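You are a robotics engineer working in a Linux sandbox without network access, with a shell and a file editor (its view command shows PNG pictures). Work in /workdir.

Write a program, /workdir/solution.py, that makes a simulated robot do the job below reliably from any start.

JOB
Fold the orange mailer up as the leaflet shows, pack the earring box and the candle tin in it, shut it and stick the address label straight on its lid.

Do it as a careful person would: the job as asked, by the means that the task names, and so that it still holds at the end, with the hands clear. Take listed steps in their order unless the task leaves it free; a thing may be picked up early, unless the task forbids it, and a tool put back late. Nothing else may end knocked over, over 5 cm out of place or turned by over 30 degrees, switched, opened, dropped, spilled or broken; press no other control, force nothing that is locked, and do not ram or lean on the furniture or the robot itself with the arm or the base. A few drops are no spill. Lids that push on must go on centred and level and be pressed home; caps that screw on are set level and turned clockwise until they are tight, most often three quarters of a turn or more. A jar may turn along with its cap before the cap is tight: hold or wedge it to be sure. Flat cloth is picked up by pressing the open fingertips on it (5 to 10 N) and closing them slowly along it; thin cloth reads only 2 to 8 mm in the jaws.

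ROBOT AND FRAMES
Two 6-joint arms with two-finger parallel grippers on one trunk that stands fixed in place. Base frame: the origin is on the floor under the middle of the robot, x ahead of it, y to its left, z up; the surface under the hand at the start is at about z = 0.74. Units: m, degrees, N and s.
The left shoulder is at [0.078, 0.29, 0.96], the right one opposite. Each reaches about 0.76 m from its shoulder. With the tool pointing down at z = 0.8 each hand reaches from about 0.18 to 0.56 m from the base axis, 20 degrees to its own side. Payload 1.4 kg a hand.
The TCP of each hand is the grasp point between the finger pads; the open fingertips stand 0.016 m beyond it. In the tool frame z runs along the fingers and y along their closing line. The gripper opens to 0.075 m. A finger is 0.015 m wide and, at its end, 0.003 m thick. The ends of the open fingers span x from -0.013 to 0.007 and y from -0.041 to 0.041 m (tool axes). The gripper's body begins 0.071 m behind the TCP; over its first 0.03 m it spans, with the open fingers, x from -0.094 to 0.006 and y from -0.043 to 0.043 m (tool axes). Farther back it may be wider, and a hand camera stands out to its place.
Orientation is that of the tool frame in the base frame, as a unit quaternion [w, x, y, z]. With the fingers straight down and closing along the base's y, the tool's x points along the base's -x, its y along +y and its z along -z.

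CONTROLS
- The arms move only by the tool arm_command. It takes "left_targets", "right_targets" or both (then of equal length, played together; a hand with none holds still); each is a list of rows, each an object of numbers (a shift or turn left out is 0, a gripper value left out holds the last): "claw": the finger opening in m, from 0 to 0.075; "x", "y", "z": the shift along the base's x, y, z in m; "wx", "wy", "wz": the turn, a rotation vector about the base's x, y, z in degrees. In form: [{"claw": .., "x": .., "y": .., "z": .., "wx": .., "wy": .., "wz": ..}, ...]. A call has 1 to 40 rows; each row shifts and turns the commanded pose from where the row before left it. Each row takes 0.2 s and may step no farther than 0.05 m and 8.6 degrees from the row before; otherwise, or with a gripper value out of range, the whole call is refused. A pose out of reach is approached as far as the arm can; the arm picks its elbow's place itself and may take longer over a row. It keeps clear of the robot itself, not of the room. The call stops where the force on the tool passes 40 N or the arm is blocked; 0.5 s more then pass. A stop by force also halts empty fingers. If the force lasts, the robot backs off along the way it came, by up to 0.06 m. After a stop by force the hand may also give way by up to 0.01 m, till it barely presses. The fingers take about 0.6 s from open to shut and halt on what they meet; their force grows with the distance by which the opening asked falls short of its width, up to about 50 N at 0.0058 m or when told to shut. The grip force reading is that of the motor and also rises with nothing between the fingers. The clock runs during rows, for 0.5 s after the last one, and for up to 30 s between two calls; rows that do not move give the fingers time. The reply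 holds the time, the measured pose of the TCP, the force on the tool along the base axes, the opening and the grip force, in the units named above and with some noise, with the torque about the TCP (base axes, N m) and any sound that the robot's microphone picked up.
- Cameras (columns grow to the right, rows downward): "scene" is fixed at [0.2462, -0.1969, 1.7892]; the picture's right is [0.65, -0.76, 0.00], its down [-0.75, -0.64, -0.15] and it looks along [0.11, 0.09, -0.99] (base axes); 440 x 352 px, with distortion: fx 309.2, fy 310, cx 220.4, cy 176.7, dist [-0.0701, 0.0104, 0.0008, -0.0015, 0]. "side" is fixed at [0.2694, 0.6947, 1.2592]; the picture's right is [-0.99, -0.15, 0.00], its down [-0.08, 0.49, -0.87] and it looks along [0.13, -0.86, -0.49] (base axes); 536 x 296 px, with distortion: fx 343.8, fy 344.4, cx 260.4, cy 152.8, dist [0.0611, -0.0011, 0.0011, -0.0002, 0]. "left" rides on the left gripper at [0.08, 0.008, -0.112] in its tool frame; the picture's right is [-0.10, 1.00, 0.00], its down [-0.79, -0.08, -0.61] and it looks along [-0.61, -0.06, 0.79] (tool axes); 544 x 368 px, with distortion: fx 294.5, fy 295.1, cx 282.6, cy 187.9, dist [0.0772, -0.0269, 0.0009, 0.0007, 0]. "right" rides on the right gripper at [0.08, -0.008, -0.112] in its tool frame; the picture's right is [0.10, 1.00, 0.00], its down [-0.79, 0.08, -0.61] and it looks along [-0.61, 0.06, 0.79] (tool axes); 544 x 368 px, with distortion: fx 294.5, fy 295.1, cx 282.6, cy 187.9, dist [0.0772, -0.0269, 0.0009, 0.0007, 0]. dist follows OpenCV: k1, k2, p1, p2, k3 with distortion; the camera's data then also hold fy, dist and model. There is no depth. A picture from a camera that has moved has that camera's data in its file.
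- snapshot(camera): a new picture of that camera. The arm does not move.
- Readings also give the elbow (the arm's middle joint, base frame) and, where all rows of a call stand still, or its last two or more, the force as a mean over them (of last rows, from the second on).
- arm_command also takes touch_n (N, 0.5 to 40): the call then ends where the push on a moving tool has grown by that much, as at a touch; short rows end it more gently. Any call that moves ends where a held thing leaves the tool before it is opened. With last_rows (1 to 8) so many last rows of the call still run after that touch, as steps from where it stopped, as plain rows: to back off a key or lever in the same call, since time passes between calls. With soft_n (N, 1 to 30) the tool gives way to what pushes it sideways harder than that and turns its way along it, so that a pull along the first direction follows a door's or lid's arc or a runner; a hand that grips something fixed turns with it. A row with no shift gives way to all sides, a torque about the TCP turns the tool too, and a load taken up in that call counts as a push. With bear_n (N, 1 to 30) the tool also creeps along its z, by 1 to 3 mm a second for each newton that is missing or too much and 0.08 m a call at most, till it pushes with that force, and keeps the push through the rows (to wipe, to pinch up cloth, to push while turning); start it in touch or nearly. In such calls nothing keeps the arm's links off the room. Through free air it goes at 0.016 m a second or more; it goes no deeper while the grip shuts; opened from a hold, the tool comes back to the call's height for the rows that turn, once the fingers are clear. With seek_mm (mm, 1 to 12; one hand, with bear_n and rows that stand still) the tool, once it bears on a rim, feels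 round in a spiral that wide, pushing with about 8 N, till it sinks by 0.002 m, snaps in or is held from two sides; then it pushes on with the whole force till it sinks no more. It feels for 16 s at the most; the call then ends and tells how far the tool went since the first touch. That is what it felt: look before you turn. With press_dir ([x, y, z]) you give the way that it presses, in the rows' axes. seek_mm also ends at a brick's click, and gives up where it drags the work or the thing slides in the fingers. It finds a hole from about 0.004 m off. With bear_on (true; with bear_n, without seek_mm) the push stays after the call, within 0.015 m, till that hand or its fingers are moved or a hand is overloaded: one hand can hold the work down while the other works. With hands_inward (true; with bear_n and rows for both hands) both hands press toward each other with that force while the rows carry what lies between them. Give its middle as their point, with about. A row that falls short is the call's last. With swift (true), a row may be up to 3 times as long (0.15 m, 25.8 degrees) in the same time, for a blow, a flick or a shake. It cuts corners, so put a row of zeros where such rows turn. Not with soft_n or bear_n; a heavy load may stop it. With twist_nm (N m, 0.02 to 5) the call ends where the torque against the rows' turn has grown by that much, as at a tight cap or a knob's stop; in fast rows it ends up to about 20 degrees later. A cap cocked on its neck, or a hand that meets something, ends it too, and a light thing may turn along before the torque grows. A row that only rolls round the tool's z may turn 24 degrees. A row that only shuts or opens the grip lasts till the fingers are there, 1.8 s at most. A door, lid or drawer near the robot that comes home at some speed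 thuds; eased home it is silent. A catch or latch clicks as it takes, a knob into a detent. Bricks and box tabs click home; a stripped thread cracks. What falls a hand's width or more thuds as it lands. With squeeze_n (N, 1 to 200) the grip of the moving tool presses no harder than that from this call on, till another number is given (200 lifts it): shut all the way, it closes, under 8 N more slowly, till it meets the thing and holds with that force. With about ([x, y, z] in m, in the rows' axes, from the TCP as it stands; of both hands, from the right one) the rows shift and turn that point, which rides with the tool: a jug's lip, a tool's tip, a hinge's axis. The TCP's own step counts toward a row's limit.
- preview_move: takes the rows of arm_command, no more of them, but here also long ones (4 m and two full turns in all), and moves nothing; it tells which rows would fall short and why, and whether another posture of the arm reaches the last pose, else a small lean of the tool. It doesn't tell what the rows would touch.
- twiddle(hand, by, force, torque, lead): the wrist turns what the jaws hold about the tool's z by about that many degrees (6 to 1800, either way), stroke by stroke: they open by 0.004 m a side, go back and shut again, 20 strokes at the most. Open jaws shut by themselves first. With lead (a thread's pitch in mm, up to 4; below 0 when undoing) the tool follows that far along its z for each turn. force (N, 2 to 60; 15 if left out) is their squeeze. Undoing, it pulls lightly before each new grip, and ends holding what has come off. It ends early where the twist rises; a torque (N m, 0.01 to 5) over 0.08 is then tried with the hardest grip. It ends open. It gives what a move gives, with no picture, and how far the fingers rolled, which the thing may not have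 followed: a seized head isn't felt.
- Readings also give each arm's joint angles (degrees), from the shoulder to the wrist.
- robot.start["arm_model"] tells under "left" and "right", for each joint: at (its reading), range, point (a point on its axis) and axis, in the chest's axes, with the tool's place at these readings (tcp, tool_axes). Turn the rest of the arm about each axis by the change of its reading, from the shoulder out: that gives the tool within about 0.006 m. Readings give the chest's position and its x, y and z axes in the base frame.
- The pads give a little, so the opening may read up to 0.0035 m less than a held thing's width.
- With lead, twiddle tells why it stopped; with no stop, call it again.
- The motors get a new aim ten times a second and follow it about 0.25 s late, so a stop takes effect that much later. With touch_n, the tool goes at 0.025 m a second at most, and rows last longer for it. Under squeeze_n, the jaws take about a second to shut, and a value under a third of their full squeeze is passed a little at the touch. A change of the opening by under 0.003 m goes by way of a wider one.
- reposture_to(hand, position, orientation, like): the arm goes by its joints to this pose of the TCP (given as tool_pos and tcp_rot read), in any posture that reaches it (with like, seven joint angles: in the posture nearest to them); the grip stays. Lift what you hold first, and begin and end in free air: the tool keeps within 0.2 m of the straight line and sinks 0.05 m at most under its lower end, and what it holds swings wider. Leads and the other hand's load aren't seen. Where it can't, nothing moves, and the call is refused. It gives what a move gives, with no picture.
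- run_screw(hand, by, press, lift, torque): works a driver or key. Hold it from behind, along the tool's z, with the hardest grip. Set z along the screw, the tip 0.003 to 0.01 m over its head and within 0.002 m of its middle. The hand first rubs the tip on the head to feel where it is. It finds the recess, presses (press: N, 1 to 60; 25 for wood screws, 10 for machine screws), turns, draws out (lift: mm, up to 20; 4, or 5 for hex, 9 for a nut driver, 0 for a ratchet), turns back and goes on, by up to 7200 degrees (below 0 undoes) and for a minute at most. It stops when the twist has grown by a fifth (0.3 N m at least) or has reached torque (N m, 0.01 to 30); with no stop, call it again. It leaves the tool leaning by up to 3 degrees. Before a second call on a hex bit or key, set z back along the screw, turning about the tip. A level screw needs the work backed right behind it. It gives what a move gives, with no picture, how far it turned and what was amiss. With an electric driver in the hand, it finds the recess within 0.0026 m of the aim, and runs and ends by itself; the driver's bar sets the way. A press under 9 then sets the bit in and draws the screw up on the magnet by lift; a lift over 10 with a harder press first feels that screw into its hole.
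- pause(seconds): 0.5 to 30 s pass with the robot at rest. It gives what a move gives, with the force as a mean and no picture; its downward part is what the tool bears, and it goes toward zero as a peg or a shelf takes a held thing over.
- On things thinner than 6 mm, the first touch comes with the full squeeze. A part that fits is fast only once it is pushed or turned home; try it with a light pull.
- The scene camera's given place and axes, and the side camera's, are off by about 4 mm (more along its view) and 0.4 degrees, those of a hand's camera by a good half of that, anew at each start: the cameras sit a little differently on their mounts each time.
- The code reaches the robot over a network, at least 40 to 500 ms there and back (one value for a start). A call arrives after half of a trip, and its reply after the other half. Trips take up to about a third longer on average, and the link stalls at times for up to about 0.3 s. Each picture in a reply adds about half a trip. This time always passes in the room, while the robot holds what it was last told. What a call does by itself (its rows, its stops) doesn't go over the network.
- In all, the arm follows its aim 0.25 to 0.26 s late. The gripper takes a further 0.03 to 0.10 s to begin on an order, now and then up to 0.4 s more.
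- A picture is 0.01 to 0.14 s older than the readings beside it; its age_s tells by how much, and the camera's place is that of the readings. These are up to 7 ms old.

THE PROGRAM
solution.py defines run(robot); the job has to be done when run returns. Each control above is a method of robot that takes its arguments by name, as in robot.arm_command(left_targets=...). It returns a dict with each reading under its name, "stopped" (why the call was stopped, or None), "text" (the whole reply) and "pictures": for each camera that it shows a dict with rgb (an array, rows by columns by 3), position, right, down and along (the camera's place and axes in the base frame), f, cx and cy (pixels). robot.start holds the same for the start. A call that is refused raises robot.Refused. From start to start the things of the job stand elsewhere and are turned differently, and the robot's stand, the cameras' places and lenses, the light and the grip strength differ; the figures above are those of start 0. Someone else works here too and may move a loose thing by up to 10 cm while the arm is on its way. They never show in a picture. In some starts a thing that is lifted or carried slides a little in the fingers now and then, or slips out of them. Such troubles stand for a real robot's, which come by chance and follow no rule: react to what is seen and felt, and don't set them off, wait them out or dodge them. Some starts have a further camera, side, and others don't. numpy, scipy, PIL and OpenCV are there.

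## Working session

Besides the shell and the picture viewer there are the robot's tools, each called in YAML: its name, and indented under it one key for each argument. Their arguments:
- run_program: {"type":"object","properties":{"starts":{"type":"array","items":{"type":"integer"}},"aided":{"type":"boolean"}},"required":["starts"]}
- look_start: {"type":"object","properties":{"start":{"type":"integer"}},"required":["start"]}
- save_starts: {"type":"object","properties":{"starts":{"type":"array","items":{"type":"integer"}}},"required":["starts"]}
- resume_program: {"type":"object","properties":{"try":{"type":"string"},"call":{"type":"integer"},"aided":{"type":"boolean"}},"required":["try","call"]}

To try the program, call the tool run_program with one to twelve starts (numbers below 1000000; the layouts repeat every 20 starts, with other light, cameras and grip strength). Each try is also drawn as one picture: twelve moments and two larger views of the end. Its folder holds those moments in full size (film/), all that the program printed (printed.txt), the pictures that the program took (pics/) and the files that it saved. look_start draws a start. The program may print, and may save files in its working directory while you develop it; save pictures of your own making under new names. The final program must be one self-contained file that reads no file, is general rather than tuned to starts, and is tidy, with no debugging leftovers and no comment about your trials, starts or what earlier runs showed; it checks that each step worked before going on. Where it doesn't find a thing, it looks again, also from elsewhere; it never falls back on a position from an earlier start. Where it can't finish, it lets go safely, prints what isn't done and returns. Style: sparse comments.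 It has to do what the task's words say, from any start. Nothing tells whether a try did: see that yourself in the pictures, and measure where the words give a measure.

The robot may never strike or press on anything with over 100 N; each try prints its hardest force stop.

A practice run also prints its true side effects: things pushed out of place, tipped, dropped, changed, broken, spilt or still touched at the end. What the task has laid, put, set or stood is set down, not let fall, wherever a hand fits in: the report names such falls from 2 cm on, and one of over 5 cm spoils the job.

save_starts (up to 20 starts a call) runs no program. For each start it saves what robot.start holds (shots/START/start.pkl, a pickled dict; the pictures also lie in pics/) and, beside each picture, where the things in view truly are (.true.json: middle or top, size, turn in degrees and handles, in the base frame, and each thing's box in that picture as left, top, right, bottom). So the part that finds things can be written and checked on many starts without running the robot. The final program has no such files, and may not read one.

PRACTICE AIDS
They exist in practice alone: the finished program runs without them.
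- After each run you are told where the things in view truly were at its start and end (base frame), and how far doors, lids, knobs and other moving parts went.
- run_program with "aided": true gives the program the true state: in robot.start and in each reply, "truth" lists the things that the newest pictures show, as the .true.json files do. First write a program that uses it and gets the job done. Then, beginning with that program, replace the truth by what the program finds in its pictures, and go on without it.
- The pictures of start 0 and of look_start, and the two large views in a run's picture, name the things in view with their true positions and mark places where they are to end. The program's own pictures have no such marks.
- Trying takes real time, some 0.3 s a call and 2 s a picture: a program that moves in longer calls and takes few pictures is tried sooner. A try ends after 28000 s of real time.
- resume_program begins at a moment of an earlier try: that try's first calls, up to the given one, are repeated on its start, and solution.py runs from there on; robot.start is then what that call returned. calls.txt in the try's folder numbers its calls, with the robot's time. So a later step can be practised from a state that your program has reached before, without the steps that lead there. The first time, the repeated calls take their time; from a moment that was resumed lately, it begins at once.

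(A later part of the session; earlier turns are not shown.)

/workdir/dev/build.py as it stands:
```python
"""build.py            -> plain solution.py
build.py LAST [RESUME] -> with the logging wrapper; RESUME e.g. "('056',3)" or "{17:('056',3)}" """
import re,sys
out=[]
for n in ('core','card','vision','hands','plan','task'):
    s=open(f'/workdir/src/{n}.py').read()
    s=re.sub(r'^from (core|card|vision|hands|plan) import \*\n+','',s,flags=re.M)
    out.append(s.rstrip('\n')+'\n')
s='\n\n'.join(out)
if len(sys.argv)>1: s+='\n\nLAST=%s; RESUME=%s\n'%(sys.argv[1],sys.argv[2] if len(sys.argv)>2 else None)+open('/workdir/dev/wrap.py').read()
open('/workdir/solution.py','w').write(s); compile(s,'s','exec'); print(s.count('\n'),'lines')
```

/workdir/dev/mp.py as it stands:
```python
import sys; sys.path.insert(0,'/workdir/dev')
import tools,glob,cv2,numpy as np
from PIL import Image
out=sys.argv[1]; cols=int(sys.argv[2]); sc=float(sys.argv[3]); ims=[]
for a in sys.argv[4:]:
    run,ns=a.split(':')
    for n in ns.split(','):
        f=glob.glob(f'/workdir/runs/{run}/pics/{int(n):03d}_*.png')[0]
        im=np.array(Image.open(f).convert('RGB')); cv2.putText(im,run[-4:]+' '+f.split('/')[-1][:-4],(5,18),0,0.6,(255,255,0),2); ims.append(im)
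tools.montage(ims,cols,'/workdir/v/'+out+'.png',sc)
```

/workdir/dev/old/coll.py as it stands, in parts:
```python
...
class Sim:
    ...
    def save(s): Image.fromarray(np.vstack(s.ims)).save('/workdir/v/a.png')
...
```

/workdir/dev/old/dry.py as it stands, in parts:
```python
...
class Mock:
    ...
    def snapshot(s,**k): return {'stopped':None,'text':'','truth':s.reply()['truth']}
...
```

```bash
cd /workdir && python dev/mp.py f33 3 0.8 092_start1033:394,395,404,405,428,429,458,459,468,489,490,519; cat dev/wrap.py
```

```text
import pickle,glob,os,time,traceback,sys
np.set_printoptions(suppress=True,precision=0,linewidth=220)
TRUE={'front wall':'front','back wall':'back','lid':'lid','tuck flap':'flap',**{a+' '+b:c+d for a,d in(('right','+'),('left','-')) for b,c in(('front ear','front ear'),('back ear','back ear'),('outer wall','outer'),('wall top','top'),('inner wall','inner'),('lid wing','wing'))}}
SHORT={n:{'front':'F','back':'B','lid':'L','flap':'T'}.get(n) or ''.join(w[0] for w in n.split())[:2].replace('fe','f').replace('be','b')+n[-1] for n in NAMES[1:]}
LOG=open('log.txt','w')
def log(*a): print(*a,file=LOG,flush=True)
def iv(v): return '('+' '.join('%.0f'%x for x in v)+')'
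class Dev(Job):
    n=0; was={}; truth={}; t=0; seen=[]
    def call(s,control,**a):
        r=Job.call(s,control,**a); s.n+=1; s.t=r.get('t',s.t)
        if 'truth' in r: s.truth={t['name']:t for t in r['truth']}
        notes=[l for l in r['text'].split('\n') if not l.startswith(('t:','left_','right_','chest','truth','stops so far','stopped','head pan')) and 'joints allow' not in l and l.strip()]
        if control!='snapshot' and (r['stopped'] or notes): log('  !',s.n,r['stopped'],*[x[:150] for x in notes])
        if control!='snapshot': s.reply=r
        now={k:np.array(t['centre'][:2])*1000 for k,t in s.truth.items() if k in('orange mailer',BOX,TIN)}
        for k,p in now.items():
            if k in s.was and norm(p-s.was[k])>25 and not s.grips and not any(a.load or a.push.any() for a in s.arms.values()): log('  JUMP',s.n,k,iv(p-s.was[k]))
        s.was={**s.was,**now}
        return r
    def angles(s): return {v:s.truth['orange mailer '+k]['now'] for k,v in TRUE.items() if 'orange mailer '+k in s.truth}
    def true_pose(s):
        m=s.truth.get('orange mailer'); b=s.truth.get('orange mailer back wall')
        if not m: return None
        if m['tilt']>4 and b and b['centre'][2]<0.746 and (l:=s.truth.get('orange mailer lid')):
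            d=np.subtract(l['centre'],b['centre'])[:2]; yaw=heading(d)-90
            return np.r_[np.array(b['centre'][:2])*1000-80.4*d/norm(d),yaw]
        return np.r_[np.array(m['centre'][:2])*1000,m['yaw']]
    shown={}
    def real(s,full=True):
        p=s.true_pose(); e=pose_of(s.state); m=s.truth.get('orange mailer')
        o='' if p is None else iv(np.r_[((p-e)*[1,1,0]@rz(e[2]))[:2],wrap(p[2]-e[2])])+(' t%d'%m['tilt'] if m['tilt']>2 else '')
        return o+' '+' '.join('%s%.0f'%(SHORT[n],a) for n,a in s.angles().items() if abs(a-s.shown.get(n,0))>(1.2 if n[:3] in('top','inn','bac') else 2.5) or full and abs(a)>2.5)
    def play_ways(s,paths,**k):
        try: Job.play_ways(s,paths,**k)
        finally:
            R,t=place(pose_of(s.state)); o=[]
            for h,w in paths.items():
                a=s.arms[h]; w=w[-1]; er=unturn(a.forward(a.q)[1]@w.R.T)@R; o.append('%s%s e%s F%s o%.1f'%(h[0],iv((w.tip-t)@R),iv((a.tip(w.finger)-w.tip)@R)+('r'+iv(er))*bool(norm(er)>1.5),iv(np.array(s.reply[h+'_wrist_force'])@R),a.opening))
            if LABEL in s.things and s.state['lid']>60 and 'right' in paths:
                a=s.arms['right']; L=s.things[LABEL]; tl=s.truth.get(LABEL)
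                o.append('LAB tip%s'%iv((a.tip()-place(L)[1])@rz(L[2]))+(' true%s'%iv([*np.array(tl['centre'])*1000-TABLE,tl['yaw'],tl['tilt']]) if tl else '')+' abs'+iv(a.tip()))
            log('   ',s.n,*o,'|',s.real(False)); s.shown={**s.shown,**{n:a for n,a in s.angles().items() if abs(a-s.shown.get(n,0))>(1.2 if n[:3] in('top','inn','bac') else 2.5)}}
    def view(s,camera,slack=None):
        v=Job.view(s,camera,slack); s.pile={**getattr(s,'pile',{}),**s.truth}
        c=copy.copy(v); c.__dict__={k:x for k,x in v.__dict__.items() if k in('p','R','slack')}; s.seen=s.seen[-3:]+[(s.n,camera,c.__dict__,[a.body(claw=a.opening) for a in s.arms.values()])]
        return v
    def look(s,*hands,**k):
        if s.tape is not None: return
        guess=s.state; s.pile={}; t0=time.process_time()
        try: Job.look(s,*hands,**k)
        finally:
            s.truth=s.pile; A=s.angles(); p=s.true_pose()
            pickle.dump((s.seen[-1-len(hands):],guess,k,s.state,A,p,s.s),open('look%03d.pkl'%s.n,'wb'))
            log('  LOOK',s.n,*[h[0] for h in hands],iv(pose_of(s.state)),'ob'*s.state['on_back'],' '.join('%s%.0f'%(SHORT[n],s.state[n]) for n in NAMES[1:] if abs(s.state[n])>2.5),'| true',s.real(),'| cpu %.1f'%(time.process_time()-t0))
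    def seek(s,name,views=()):
        Job.seek(s,name,views); t=s.truth.get(name); log('  SEEK',s.n,name,iv(s.things[name]),t and iv([*np.array(t['centre'])*1000-TABLE,t['yaw'],t['tilt']]))
    def arrange(s,stages,plans):
        Job.arrange(s,stages,plans); log('  AT',s.n,iv(pose_of(s.state)),'s',s.s,'leeway %.0f'%s.leeway(s.rehearse(s.s,*stages)[0],pose_of(s.state)))
    def lid_gap(s): r=Job.lid_gap(s); log('  GAP',s.n,r); return r
    def label_turn(s,j): r=Job.label_turn(s,j); log('  TURN',s.n,r); return r
    def label_skew(s): r=Job.label_skew(s); log('  SKEW',s.n,r); return r
    def take_label(s,j,d): log('  JAWS',s.n,j,d); Job.take_label(s,j,d)
    def slide(s,a,b):
        if s.tape is None: log('  SLIDE',s.n,s.s,a,b)
        Job.slide(s,a,b)
    def lay_label(s,j):
        if s.tape is None: log('  LAY',s.n,j)
        Job.lay_label(s,j)
    def shove(s,path): log('  SHOVE',s.n,iv(path[0]),iv(path[-1])); return Job.shove(s,path)
    def recover(s,trouble): log('  TROUBLE',s.n,trouble); Job.recover(s,trouble)
def run(robot):
    job=Dev(robot); first=0; start=int(re.search(r'start(\d+)',os.getcwd()).group(1))
    if RESUME:
        tr,first=RESUME[start] if isinstance(RESUME,dict) else RESUME
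        class U(pickle.Unpickler):
            def find_class(s,m,n): return globals()[n] if n in('Arm','Room') else super().find_class(m,n)
        d=pickle.load(open(f'/workdir/runs/{tr}_start{start}/job{first:02d}.pkl','rb'))
        for h,a in d.pop('arms').items(): job.arms[h].__dict__.update(a)
        room=d.pop('room'); job.room=Room.__new__(Room); job.room.__dict__.update(room); job.__dict__.update(d)
    try:
        for k,(name,chore) in enumerate(job.chores()):
            if k<first: continue
            if k:
                d={a:b for a,b in job.__dict__.items() if a not in('robot','text','seen')}; d['arms']={h:a.__dict__ for h,a in job.arms.items()}; d['room']=job.room.__dict__
                pickle.dump(d,open('job%02d.pkl'%k,'wb'))
            if k>LAST: break
            log('==',k,name,'call',job.n,'t %.0f cpu %.0f'%(job.t,time.process_time())); chore()
            if not k: log('  room',job.room.front,job.room.right)
        log('END',job.n,job.t); print('reached the end')
    except Trouble as trouble:
        job.recover(trouble); log('GAVE UP',name); print('gave up at',name)
    except Exception: traceback.print_exc(file=LOG); LOG.flush(); print('CRASH at',name)
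```

View /workdir/v/f33.png

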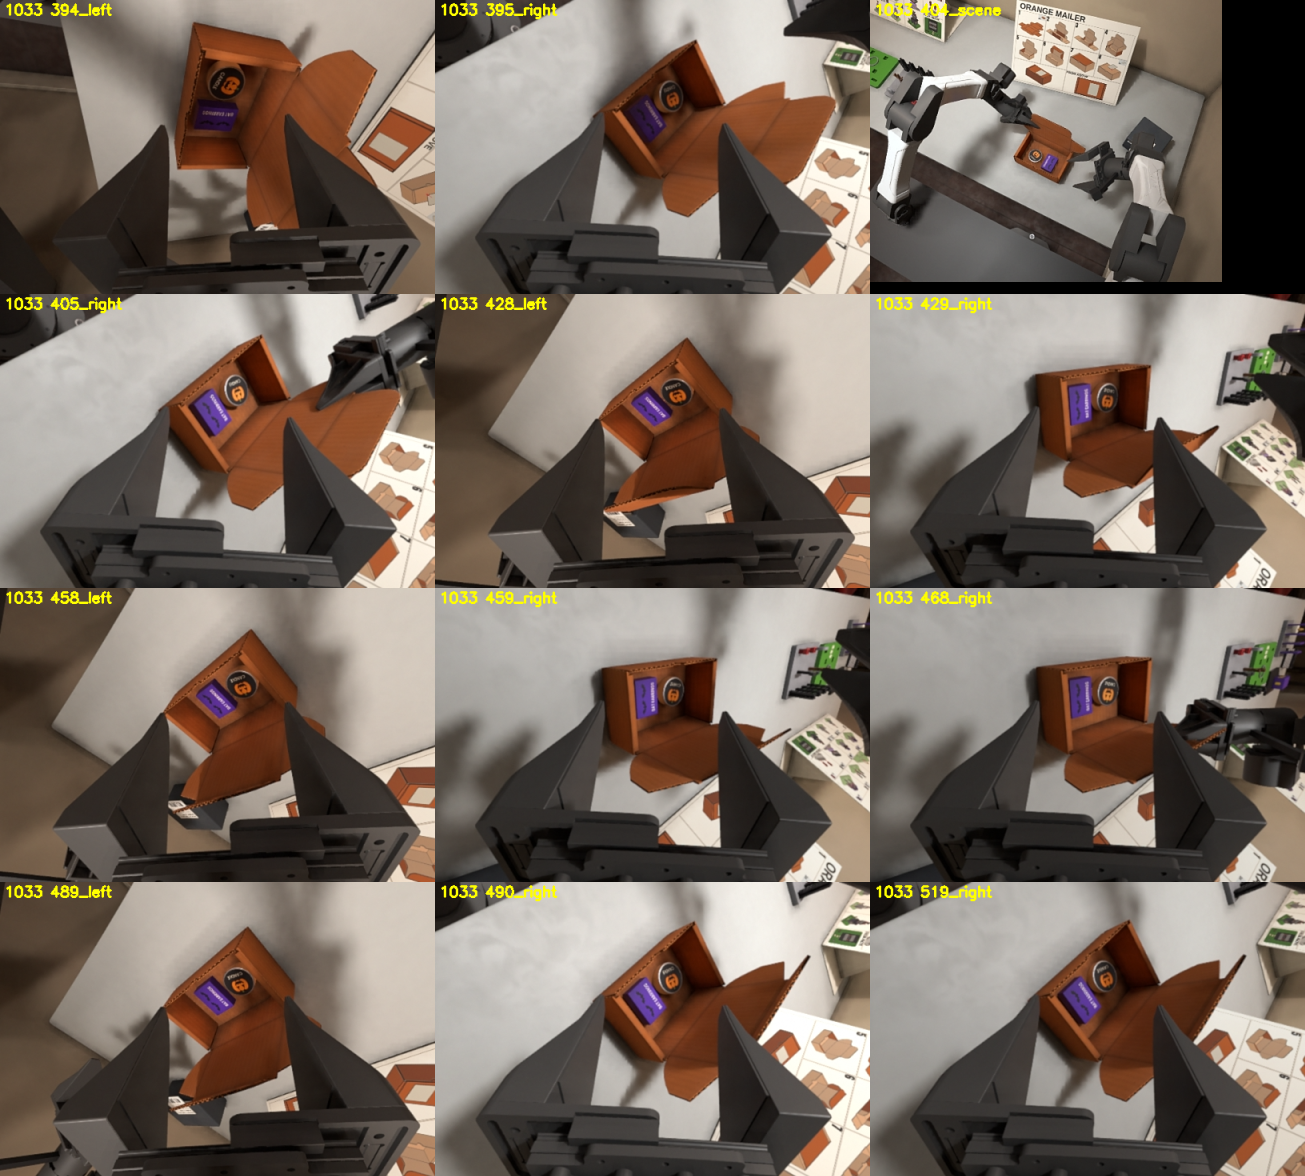

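```bash
cd /workdir && sed -n 1036,1120p solution.py; sed -n 1176,1380p solution.py
```

```text
PARK = {h: Way((165, SIDE[h] * 230, 225), tilt(-90, 10), 40) for h in HANDS}
FLAT = dict({name: 0.0 for name in NAMES[1:]}, x=420, y=0, yaw=0, on_back=True)
SURVEY = {'left': [(420, 320, 0), (560, 220, 0), (330, 420, 0), (330, 150, 0), (560, 420, 0), (450, 0, 0)],
          'right': [(450, -300, 40), (570, -280, 40), (330, -300, 40), (450, -120, 40)]}
AIMS = np.array([tilt(*a) for a in np.random.default_rng(0).uniform((-220, -35, -45), (40, 40, 45), (4000, 3))])


class Moved(Trouble):
    pass


def offset(a, b):
    """How far apart two states place the mailer."""
    return np.hypot(np.hypot(a['x'] - b['x'], a['y'] - b['y']), 2 * wrap(a['yaw'] - b['yaw']))


class Hands(Rig):
    """Waypoints are given in the mailer's frame for the right hand at work; with s = -1 they are mirrored."""

    def __init__(self, robot):
        super().__init__(robot)
        self.state, self.things, self.s = dict(FLAT), {}, 1
        self.room = self.scene = self.tape = self.doubt = self.alarm = None
        self.grips, self.packed, self.locked, self.missed = {}, {}, set(), np.zeros(3)

    # ------------------------------------------------ moves

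    def roles(self):
        """The working hand and the other one."""
        return HANDS[::-self.s]

    def placed(self, hand, way):
        """A hand that holds the mailer keeps to the pose at which it took it."""
        return (way if self.s > 0 else way.mirrored()).moved(*place(self.grips.get(hand, pose_of(self.state))))

    def clearance(self, taking=None):
        """A measure of a body's distance from all that stands about, except from goods being taken and their table."""
        boxes = TRUNK + [box for state in (self.state, self.doubt) if state for box in panel_boxes(shape(state))]
        boxes += [(rz(pose[2]), np.array([*pose[:2], 9]), np.array([28, 24, 9])) for n, pose in self.things.items()
                  if n in GOODS and n != taking]
        solids = stack(boxes)

        def clear(body):
            (x, y, z), radii = body[0].T, body[1]
            around = self.room.gaps(body[0]) if self.room else np.min([z - 80, 600 + 0.45 * z - x, y + 410], 0)
            return min(gap(body, solids), (np.minimum(around, z + 30 * bool(taking)) - radii).min())
        return clear

    def fly(self, goals, margin=20):
        """Free travel to waypoints in the world; a hand that is in the way is parked first."""
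        clear = self.clearance()
        for hand in goals:
            arm = self.arms[hand]
            out = Way(arm.tip(), arm.forward(arm.q)[1], arm.claw, speed=120).back(40)
            q, room = arm.inverse(out.p, out.R)
            if room > 3 and not arm.lost and clear(arm.body()) < min(8, clear(arm.body(q)) - 8):
                self.play_ways({hand: [out]})
        ends = {h: self.arms[h].laden(self.arms[h].inverse(w.p, w.R)[0], w.claw) for h, w in goals.items()}
        leader = next(iter(goals))
        other = HANDS[leader == 'left']
        busy = other in self.grips or self.arms[other].load
        if not busy and apart(ends[leader], self.arms[other].body()) < (15 if other in goals else 40):
            self.travel({other: PARK[other].but(claw=self.arms[other].claw)}, clear, margin)
        self.travel(goals, clear, margin)

    def park(self, *hands):
        if self.tape is None:
            self.fly({h: PARK[h].by(x=40, z=50, claw=0) if self.arms[h].load else PARK[h] for h in hands})

    def play_ways(self, paths, settle=False, firm=False, **options):
        """With firm, the hand is meant to press hard and a stop by force is no trouble."""
        stop = self.move(paths, **options)
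        if stop and not (firm and 'force' in stop):
            raise Trouble(f'a move was stopped: {stop}')
        if settle:
            free = {h: ways[-1] for h, ways in paths.items() if h not in self.grips and not ways[-1].force.any()}
            if any(norm(self.arms[h].tip(way.finger) - way.tip) > 15 for h, way in free.items()):
                raise Moved('a hand has met something on its way')
            self.settle(*free)

    def go(self, work=None, other=None):
        if self.tape is not None:
            return self.do(work and [work], other and [other])
        self.fly({h: self.placed(h, w) for h, w in zip(self.roles()[::-1], (other, work)) if w})

    # ------------------------------------------------ pictures

    def view(self, camera, slack=None):
        picture = self.call('snapshot', camera=camera)['pictures'][camera]
        bodies = [a.body(claw=a.opening) for a in self.arms.values()]
        if camera == 'scene':
            return View(picture, *(self.scene or camera_of(picture)), bodies, slack or (0.5, 0.03))
        arm = self.arms[camera]
        return View(picture, *arm.camera(joints_of(arm, picture), arm.drag), bodies, slack or (0.7, 0.12))

    def vantages(self, hand, target, distances, other, ray=None, margin=45):
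        """Free poses from which the hand's camera sees the target, those that look along the ray first."""
        arm, clear = self.arms[hand], self.clearance()
        rays = AIMS @ arm.lens[1] @ [0, -0.17, 0.985]
        order = np.argsort(-rays @ ray) if ray is not None else np.arange(len(rays))
        for k in order[rays[order, 2] < (-0.5 if ray is None else max(-0.5, ray[2]))][:1500]:
            eye = target - np.interp(k % 7, (0, 6), distances) * rays[k]
            way = Way(eye - AIMS[k] @ (arm.lens[0] - TIP), AIMS[k], 75)
            q, room = arm.inverse(way.p, way.R, False)
            if room > 8:
                body = arm.body(q, 75)
                sight = np.linspace(eye, target, 12)[:-3], np.zeros(9)
                if min(clear(body), apart(body, other), folded(q, arm.sg) + 20) > margin and apart(sight, other) > 10:
                    yield way, q

    def watch(self, distances=(260, 360), **aims):
        """Points the hands' cameras along (target, ray). Returns the hands that got there."""
        goals = {}
        for hand, (target, ray) in aims.items():
            arm, other = self.arms[hand], self.arms[HANDS[hand == 'left']]
            if arm.load:
                continue
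            there = goals.get(other.name, PARK[other.name] if other.name in aims else None)
            body = other.body(other.inverse(there.p, there.R)[0], 75) if there else other.body()
            options = list(islice(self.vantages(hand, np.array(target, float), distances, body, np.array(ray)), 6))
            if options:
                goals[hand] = min(options, key=lambda option: norm(option[1] - arm.q))[0]
        if goals:
            self.fly(goals)
            self.wait(0.5)
        return list(goals)

    def sweep(self, hand):
        """The fixed camera's view, then the hand's views of its part of the table."""
        yield self.view('scene')
        for spot in SURVEY[hand]:
            if self.watch((330, 420), **{hand: (spot, (0.3, 0, -1))}):
                yield self.view(hand)

    def hinges(self):
        """The creases that can still move."""
        fast = [n + '-+'[s > 0] for s in self.locked for n in ('outer', 'top', 'inner', 'front ear', 'back ear')]
        return [n for n in NAMES[1:] if n not in fast]

    def judge(self, views, state, loose):
        """Fits a guess of the state. Returns its score, the state and the share of the edges that were found."""
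        slack = {n: 14 if n in loose else 4 if state[n] > 3 else 0.7 for n in self.hinges()}
        views = [copy.copy(v) for v in views]
        state = fit(views, state, dict(x=12, y=12, yaw=6), (22, 16, 11))[0]
        state, evidence = fit(views, state, dict(slack, x=8, y=8, yaw=4), (12, 8, 5, 3, 2))
        found, sought = sum(evidence['found'].values()), sum(evidence['sought'].values())
        if state['lid'] > 60 and any(shows_goods(view, state) for view in views):
            found = 0
        return found - 0.6 * (sought - found) + match(views, state) / 100, state, found / (sought + 30)

    def look(self, *hands, before=None, loose=()):
        """Measures the mailer. Creases that should have changed since the state before may have stayed behind."""
        if self.tape is not None:
            return
        views, before = [self.view(camera) for camera in ('scene',) + hands], before or self.state
        changed = [n for n in self.hinges() if abs(self.state[n] - before[n]) > 14]
        standing = bool(self.state['back'] > 30 and self.state['lid'] < 40)
        loose = changed + [self.crease(n) for n in loose] + ['back'] * standing
        groups = [changed] * (len(changed) > 1) + [[n] for n in changed]
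        changes = [{'back': self.state['back'] + sway} for sway in (-12, 12) if standing]
        changes += [{n: before[n] for n in self.hinges() + ['x', 'y', 'yaw', 'on_back']}] * bool(changed)
        changes += [{n: before[n] + share * (self.state[n] - before[n]) for n in group}
                    for group in groups for share in (0, 0.5, 1)]

        def weigh(*guesses):
            best = max((self.judge(views, guess, loose) for guess in guesses), key=first)
            best = max(best, self.judge(views, best[1], loose), key=first) if changed else best
            for change in changes:
                if any(abs(best[1][n] - change[n]) > 6 for n in change if n in PANELS):
                    rival = self.judge(views, {**best[1], **change}, loose)
                    best = rival if rival[0] > best[0] + 12 else best
            return best

        best = weigh(self.state)
        guesses = [self.state] + [before] * bool(changed) + [dict(self.state, on_back=not self.state['on_back'])] * standing
        for view in views:
            if best[2] < 0.55 or norm(pose_of(best[1])[:2] - pose_of(self.state)[:2]) > 25 and view is views[0]:
                found = [find_mailer(view, guess, guess['yaw'] + np.arange(-60, 61, 6)) for guess in guesses]
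                best = max(best, weigh(*filter(None, found)), key=first) if any(found) else best
        if best[2] < 0.4:
            raise Trouble('the mailer does not look as it should')
        self.state, self.doubt = best[1], None

    def inspect(self, before=None):
        """Looks at the mailer from both sides. Where that fails, it is sought from above and looked at from elsewhere."""
        for ahead, inward in ((0.3, 0.6), (0.6, 0.3), (0, 0.4)):
            self.doubt = before
            middle = place(pose_of(self.state))[1] + [0, 0, 30]
            try:
                return self.look(*self.watch(**{h: (middle, (ahead, -inward * SIDE[h], -0.75)) for h in HANDS}), before=before)
            except Trouble as trouble:
                self.recover(trouble)
            self.park(*HANDS)
            view = self.view('scene')
            flags = (False, True) if self.state['back'] > 30 else (True,)
            guesses = [find_mailer(view, dict(self.state, on_back=flag), range(-180, 180, 6)) for flag in flags]
            self.state = max(filter(None, guesses), key=lambda guess: self.judge([view], guess, ())[0], default=self.state)
        raise Trouble('the mailer has been lost from sight')

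    def confirm(self, *hands):
        """Makes sure that the mailer is still in its place. With a hand's view, its new measures are kept."""
        if self.tape is not None:
            return
        known = self.state
        try:
            self.look(*hands)
        except Trouble:
            # a mailer that the fixed camera finds nowhere lies hidden under the hands
            if hands:
                raise
        moved = offset(self.state, known) > 15
        # an alarm that a closer look has proved false is not raised again
        if moved and not (self.alarm and offset(self.alarm, known) < 7):
            self.alarm = known
            raise Moved('the mailer has been moved')
        self.state = self.state if hands and not moved else known

    # ------------------------------------------------ survey

    def locate_blank(self):
        for view in self.sweep('left'):
            state = find_mailer(view, FLAT, range(-180, 180, 5))
            if state:
                return fit([view], state, dict(x=20, y=20, yaw=10))[0]
        raise Trouble('the flat mailer is nowhere to be seen')

    def sights(self, hand):
        """Fits the hand's camera to the blank from widely different postures."""
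        arm, other, (R, t) = self.arms[hand], self.arms[HANDS[hand == 'left']], place(pose_of(self.state))
        ways, joints = zip(*islice(self.vantages(hand, t + R @ [0, 40, 0], (250, 400), other.body()), 120))
        distance, order = norm(np.array(joints)[:, None] - np.array(joints)), []
        while len(order) < min(10, len(ways)):
            order.append(distance[order].min(0).argmax() if order else distance.sum(0).argmin())
        found = []
        for k in sorted(order[:6], key=lambda k: joints[k][5]) + order[6:]:
            self.fly({hand: ways[k]}, 35)
            self.wait(0.5)
            view = self.view(hand, (25, 5))
            evidence = fit([view], self.state, {}, (30, 22, 15, 10, 6, 4, 2.5, 2, 2))[1]
            if sum(evidence['found'].values()) > max(90, 0.7 * sum(evidence['sought'].values())):
                found.append((arm, arm.q.copy(), arm.drag.copy(), view, weight_of(evidence)))
            if len(found) == 6:
                break
        return found

    def survey(self):
        """Calibrates the arms and the fixed camera on the flat blank, and maps the table."""
        self.fly(PARK, 35)
        self.state = self.locate_blank()
        for _ in range(3):
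            fixed, sights, seen = [self.view('scene', (5, 0.4))], [], self.state
            self.room = Room(fixed, [], seen, {})
            for hand in HANDS:
                sights.append(self.sights(hand))
                fixed.append(self.view('scene'))
                self.fly({hand: PARK[hand]}, 35)
            self.state = self.locate_blank()
            if norm(pose_of(self.state)[:2] - pose_of(seen)[:2]) < 4 and min(map(len, sights)) >= 3:
                pose, misfit = calibrate(list(self.arms.values()), sights[0] + sights[1], pose_of(seen))
                if misfit < 2:
                    break
        else:
            raise Trouble('the cameras could not be calibrated on the mailer')
        self.state = posed(seen, pose)
        fit(fixed[:1], self.state, {}, (22, 15, 8, 4, 2.5, 2))
        self.scene = fixed[0].p, fixed[0].R
        for view in fixed:
            view.p, view.R = self.scene
        others = [self.view(h) for h in self.watch((330, 420), **{h: (SURVEY[h][0], (0.3, 0, -1)) for h in HANDS})]
        fixed.append(self.view('scene'))
        self.room = Room(fixed, others, self.state, {})
        for name in GOODS + (LABEL,):
            self.seek(name, fixed[:2] + others)
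        self.room = Room(fixed, others, self.state, self.things)

    def seek(self, name, views=()):
        """Finds a thing on the table, in the given views or else in new ones."""
        allowed = (GRID[..., 0] > self.room.front) & (GRID[..., 0] < 780) & (GRID[..., 1] > self.room.right)
        allowed &= (self.room.low < 30) | (self.room.tall < 30) if name == LABEL else GRID[..., 1] < 620
        found = [f for f in (find(view, name, allowed) for view in views) if f]
        fresh = self.sweep(HANDS[name == LABEL])
        while not found or max(f[1] for f in found) < 1.15:
            view = next(fresh, None)
            if view is None:
                break
            found += filter(None, [find(view, name, allowed)])
        if not found:
            raise Trouble(f'the {name} is nowhere to be seen')
        self.things[name] = max(found, key=second)[0]
```

```bash
cd /workdir && cat > dev/probe.py <<'E'
import numpy as np
def run(robot):
    T={}
    for c in ('scene','left','right'):
        r=robot.snapshot(camera=c)
        T.update({t['name']:t for t in r.get('truth',[])})
    for n,t in T.items():
        if 'mailer' in n and any(k in n for k in('lid','flap','back wall')) or n=='orange mailer': print(n,t['centre'],t.get('now'),t.get('yaw'),t.get('tilt'),t.get('size'))
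    for k in r if False else robot.start:
        if k.startswith(('left_','right_')): print(k,robot.start[k])
E
cp dev/probe.py solution.py
```

```text
(no output)
```

resume_program:
  try: "092_start1033"
  call: 388
  aided: true

```text
start 1033: the program ran to its end; ended at 652 s after 3 calls; force stops 0; side effects: order box lid is still touched; order box flap is still touched; order box left dust is still touched; picture: runs/093_start1033/film.png
truly, at the start (base frame, m): orange mailer middle [0.394, 0.019, 0.741], turned -64.0 degrees; earring box middle [0.353, 0.428, 0.748], turned -166.0 degrees; orange mailer inside top [0.398, 0.02, 0.743], turned -64.0 degrees; candle tin middle [0.437, 0.301, 0.748], turned -103.0 degrees; address label middle [0.59, -0.266, 0.815], turned -105.0 degrees; orange mailer right front ear middle [0.368, -0.108, 0.741], turned to -0.0 degrees (shut 90.0, open 0.0); orange mailer front wall middle [0.322, -0.016, 0.741], turned to 0.0 degrees (shut 90.0, open 0.0); orange mailer right outer wall middle [0.443, -0.083, 0.741], turned to -0.0 degrees (shut 90.0, open 0.0); orange mailer right wall top middle [0.457, -0.112, 0.741], turned to -0.0 degrees (shut 90.0, open 0.0); orange mailer right inner wall middle [0.471, -0.14, 0.741], turned to -0.0 degrees (shut 90.0, open 0.0); orange mailer left front ear middle [0.278, 0.076, 0.741], turned to -0.0 degrees (shut 90.0, open 0.0); orange mailer right back ear middle [0.51, -0.039, 0.741], turned to 0.0 degrees (shut 90.0, open 0.0); orange mailer left inner wall middle [0.317, 0.177, 0.741], turned to -0.0 degrees (shut 90.0, open 0.0); orange mailer left wall top middle [0.331, 0.149, 0.741], turned to -0.0 degrees (shut 90.0, open 0.0); orange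 mailer back wall middle [0.467, 0.054, 0.741], turned to -0.0 degrees (shut 90.0, open 0.0); orange mailer left outer wall middle [0.345, 0.12, 0.741], turned to -0.0 degrees (shut 90.0, open 0.0)
truly, at the end (base frame, m): orange mailer middle [0.436, 0.023, 0.748], turned -90.0 degrees; earring box middle [0.433, -0.003, 0.758], turned 179.0 degrees; orange mailer inside top [0.44, 0.023, 0.749], turned -90.0 degrees; candle tin middle [0.432, 0.053, 0.759], turned -106.0 degrees; address label middle [0.59, -0.266, 0.815], turned -105.0 degrees; orange mailer tuck flap middle [0.465, 0.022, 0.895], turned to 95.9 degrees (shut 90.0, open 0.0); orange mailer left lid wing middle [0.494, 0.115, 0.851], turned to -1.0 degrees (shut 90.0, open 0.0); orange mailer lid middle [0.493, 0.022, 0.849], turned to 13.0 degrees (shut 90.0, open 0.0); orange mailer left wall top middle [0.443, 0.103, 0.806], turned to 94.8 degrees (shut 90.0, open 0.0); orange mailer right lid wing middle [0.492, -0.071, 0.849], turned to 1.3 degrees (shut 90.0, open 0.0); orange mailer left back ear middle [0.47, 0.103, 0.774], turned to 89.4 degrees (shut 90.0, open 0.0); orange mailer right wall top middle [0.442, -0.058, 0.805], turned to 93.8 degrees (shut 90.0, open 0.0); orange mailer left inner wall middle [0.44, 0.099, 0.778], turned to 84.5 degrees (shut 90.0, open 0.0); orange mailer left outer wall middle [0.44, 0.107, 0.778], turned to 89.5 degrees (shut 90.0, open 0.0); orange mailer back wall middle [0.492, 0.023, 0.771], turned to 87.4 degrees (shut 90.0, open 0.0); orange mailer left front ear middle [0.41, 0.103, 0.78], turned to 89.4 degrees (shut 90.0, open 0.0)
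truly, parts that move: orange mailer right front ear turns from 90 (shut) to 0 (open) degrees: -0 at the start, -0 to 162.5 on the way, 89.4 at the end; orange mailer front wall turns from 90 (shut) to 0 (open) degrees: 0 at the start, 0 to 106.3 on the way, 89 at the end; orange mailer right outer wall turns from 90 (shut) to 0 (open) degrees: -0 at the start, -0.2 to 90.5 on the way, 89.5 at the end; orange mailer right wall top turns from 90 (shut) to 0 (open) degrees: -0 at the start, -0 to 94.3 on the way, 93.8 at the end; orange mailer right inner wall turns from 90 (shut) to 0 (open) degrees: -0 at the start, -0 to 109.8 on the way, 85.4 at the end; orange mailer left front ear turns from 90 (shut) to 0 (open) degrees: -0 at the start, -0 to 163.3 on the way, 89.4 at the end; orange mailer right back ear turns from 90 (shut) to 0 (open) degrees: 0 at the start, -4.3 to 159.9 on the way, 89.4 at the end; orange mailer left inner wall turns from 90 (shut) to 0 (open) degrees: -0 at the start, -0 to 108.7 on the way, 84.5 at the end
orange mailer [0.436, 0.023, 0.748] None -90.0 7 [0.166, 0.103, 0.003]
orange mailer tuck flap [0.465, 0.022, 0.895] 95.9 None None None
orange mailer left lid wing [0.494, 0.115, 0.851] -1.0 None None None
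orange mailer lid [0.493, 0.022, 0.849] 13.0 None None None
orange mailer right lid wing [0.492, -0.071, 0.849] 1.3 None None None
orange mailer back wall [0.492, 0.023, 0.771] 87.4 None None None
left_tool_pos [0.4854, 0.0688, 0.8778]
left_tcp_rot [-0.272, -0.625, 0.659, -0.319]
left_wrist_force [7.7, -0.3, -3.4]
left_wrist_torque [-0.52, -0.19, 0.29]
left_opening 0.0021
left_gripper_force 57.0
left_joint angles [10.2, 41.7, 0.0, 94.0, 29.3, 42.2, 103.9]
left_elbow [0.2502, 0.2654, 1.1578]
right_tool_pos [0.4274, -0.005, 0.9121]
right_tcp_rot [0.006, 0.433, 0.751, 0.498]
right_wrist_force [-8.6, -3.4, 11.9]
right_wrist_torque [-0.17, 0.14, 0.13]
right_opening 0.002
right_gripper_force 0.0
right_joint angles [23.9, 22.1, 0.0, 128.6, -25.2, 59.9, 99.6]
right_elbow [0.1703, -0.2506, 1.2061]
```

```bash
cd /workdir && python dev/build.py && cmp solution.py keep/solution_091.py; ls runs/093_start1033/pics | tail; python - <<'E'
from PIL import Image
import glob
fs=sorted(glob.glob('/workdir/runs/093_start1033/pics/*.png'))[-3:]
ims=[Image.open(f).convert('RGB') for f in fs]
sc=[i for i,f in zip(ims,fs) if 'scene' in f][0].crop((170,100,310,230)).resize((700,650),Image.LANCZOS)
o=[i.resize((816,552),Image.LANCZOS) for i,f in zip(ims,fs) if 'scene' not in f]
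W=Image.new('RGB',(1516,1104)); W.paste(sc,(816,0)); W.paste(o[0],(0,0)); W.paste(o[1],(0,552)); W.save('/workdir/v/p33.png')
E
sed -n 503,560p solution.py; sed -n 29,87p solution.py
```

```text
2392 lines
435_scene.json
435_scene.png
436_left.json
436_left.png
437_right.json
437_right.png
# ---------------------------------------------------------------- the mailer (x right, y toward the lid)

CARD = 3.0


def symmetric(half):
    return half + [(-x, y) for x, y in half[::-1]]


def _panels():
    """name: (parent, a point of its crease, the crease's axis, outline in the flat blank)"""
    ear = [(79.8, 55), (124.5, 55), (127, 57.5), (127, 91), (103, 105), (79.8, 107)]
    panels = {
        'base': (None, (0, 0), (0, 0), symmetric([(83.2, -51.5), (83.2, 51.5)])),
        'front': ('base', (0, -51.5), (-1, 0),
                  symmetric([(2, -98.7), (7.5, -101.5), (11, -109.5), (79.8, -109.5), (79.8, -51.5)])),
        'back': ('base', (0, 51.5), (1, 0), symmetric([(79.8, 51.5), (79.8, 109.3)])),
        'lid': ('back', (0, 109.3), (1, 0), symmetric([(72, 109.3), (72, 209)])),
        'flap': ('lid', (0, 209), (1, 0), symmetric([(67, 209), (67, 243), (65.5, 250), (61, 256.5), (54, 260), (48, 261)])),
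    }
    for s, end in ((1, '+'), (-1, '-')):
        for name, parent, x, outline in (
                ('outer', 'base', 83.2, [(83.2, -53), (141.2, -53), (141.2, 53), (83.2, 53)]),
                ('top', 'outer' + end, 141.2, [(141.2, -48.7), (148, -48.7), (148, 48.7), (141.2, 48.7)]),
                ('inner', 'top' + end, 148, [(148, -48.5), (204.5, -46), (204.5, -11), (207, -9), (207, 9), (204.5, 11),
                                             (204.5, 46), (148, 48.5)]),
                ('front ear', 'front', 79.8, [(x, -y) for x, y in ear[::-1]]),
                ('back ear', 'back', 79.8, ear),
                ('wing', 'lid', 72, [(72, 111), (80, 112.5), (88, 116), (97, 122.5), (105, 131), (113, 142), (121, 154),
                                     (121, 185), (72, 201.5)])):
            panels[name + end] = parent, (s * x, 0), (0, -s), [(s * x, y) for x, y in outline[::s]]
    return {n: (p, np.r_[o, CARD / 2], np.r_[a, 0.0], np.c_[np.array(v), np.full(len(v), CARD / 2)])
            for n, (p, o, a, v) in panels.items()}


PANELS = _panels()
NAMES = list(PANELS)


def fold(angles, R=EYE, t=np.zeros(3)):
    """Each panel's rotation and shift from the flat blank, for these crease angles and this pose of the base."""
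    frames = {'base': (R, t)}
    for name, (parent, origin, axis, _) in PANELS.items():
        if parent:
            Rp, tp = frames[parent]
            Rc = Rp @ turn(axis * angles[name]) if angles.get(name) else Rp
            frames[name] = Rc, tp + (Rp - Rc) @ origin
    return frames


def panel_boxes(frames):
    """Bounding boxes (axes, centre, half size) of the panels."""
    boxes = []
    for name, (R, t) in frames.items():
        low, high = PANELS[name][3].min(0), PANELS[name][3].max(0)
        boxes.append((R, R @ (low + high) / 2 + t, (high - low + [0, 0, CARD]) / 2))
    return boxes

# ---------------------------------------------------------------- geometry

def rx(a):
    c, s = np.cos(np.radians(a)), np.sin(np.radians(a))
    return np.array([[1, 0, 0], [0, c, -s], [0, s, c]])


def ry(a):
    c, s = np.cos(np.radians(a)), np.sin(np.radians(a))
    return np.array([[c, 0, s], [0, 1, 0], [-s, 0, c]])


def rz(a):
    c, s = np.cos(np.radians(a)), np.sin(np.radians(a))
    return np.array([[c, -s, 0], [s, c, 0], [0, 0, 1]])


def turn(v):
    return cv2.Rodrigues(np.radians(np.asarray(v, float)))[0]


def unturn(R):
    return np.degrees(Rotation.from_matrix(R).as_rotvec())


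def wrap(a):
    return (a + 180) % 360 - 180


def polar(r, a):
    return r * np.array([np.cos(np.radians(a)), np.sin(np.radians(a))])


def heading(v):
    return np.degrees(np.arctan2(v[1], v[0]))


def norm(v):
    return np.sqrt(np.sum(np.square(v), -1))


def place(pose):
    """Axes and origin of a pose (x, y, yaw) on the table."""
    return rz(pose[2]), np.array([pose[0], pose[1], 0.0])


DOWN = np.diag([-1.0, 1.0, -1.0])


def tilt(az, pitch=0, roll=0):
    """Tool down, its slanted side facing az degrees left of +y; pitch tips it that way, roll to its left."""
    return rz(90 + az) @ ry(-pitch) @ rx(roll) @ DOWN


def lean(az, x, y):
    """Tool down, its slanted side facing az, with its body leaning toward +x and +y by these angles."""
    return turn((-y, x, 0)) @ tilt(az)
```

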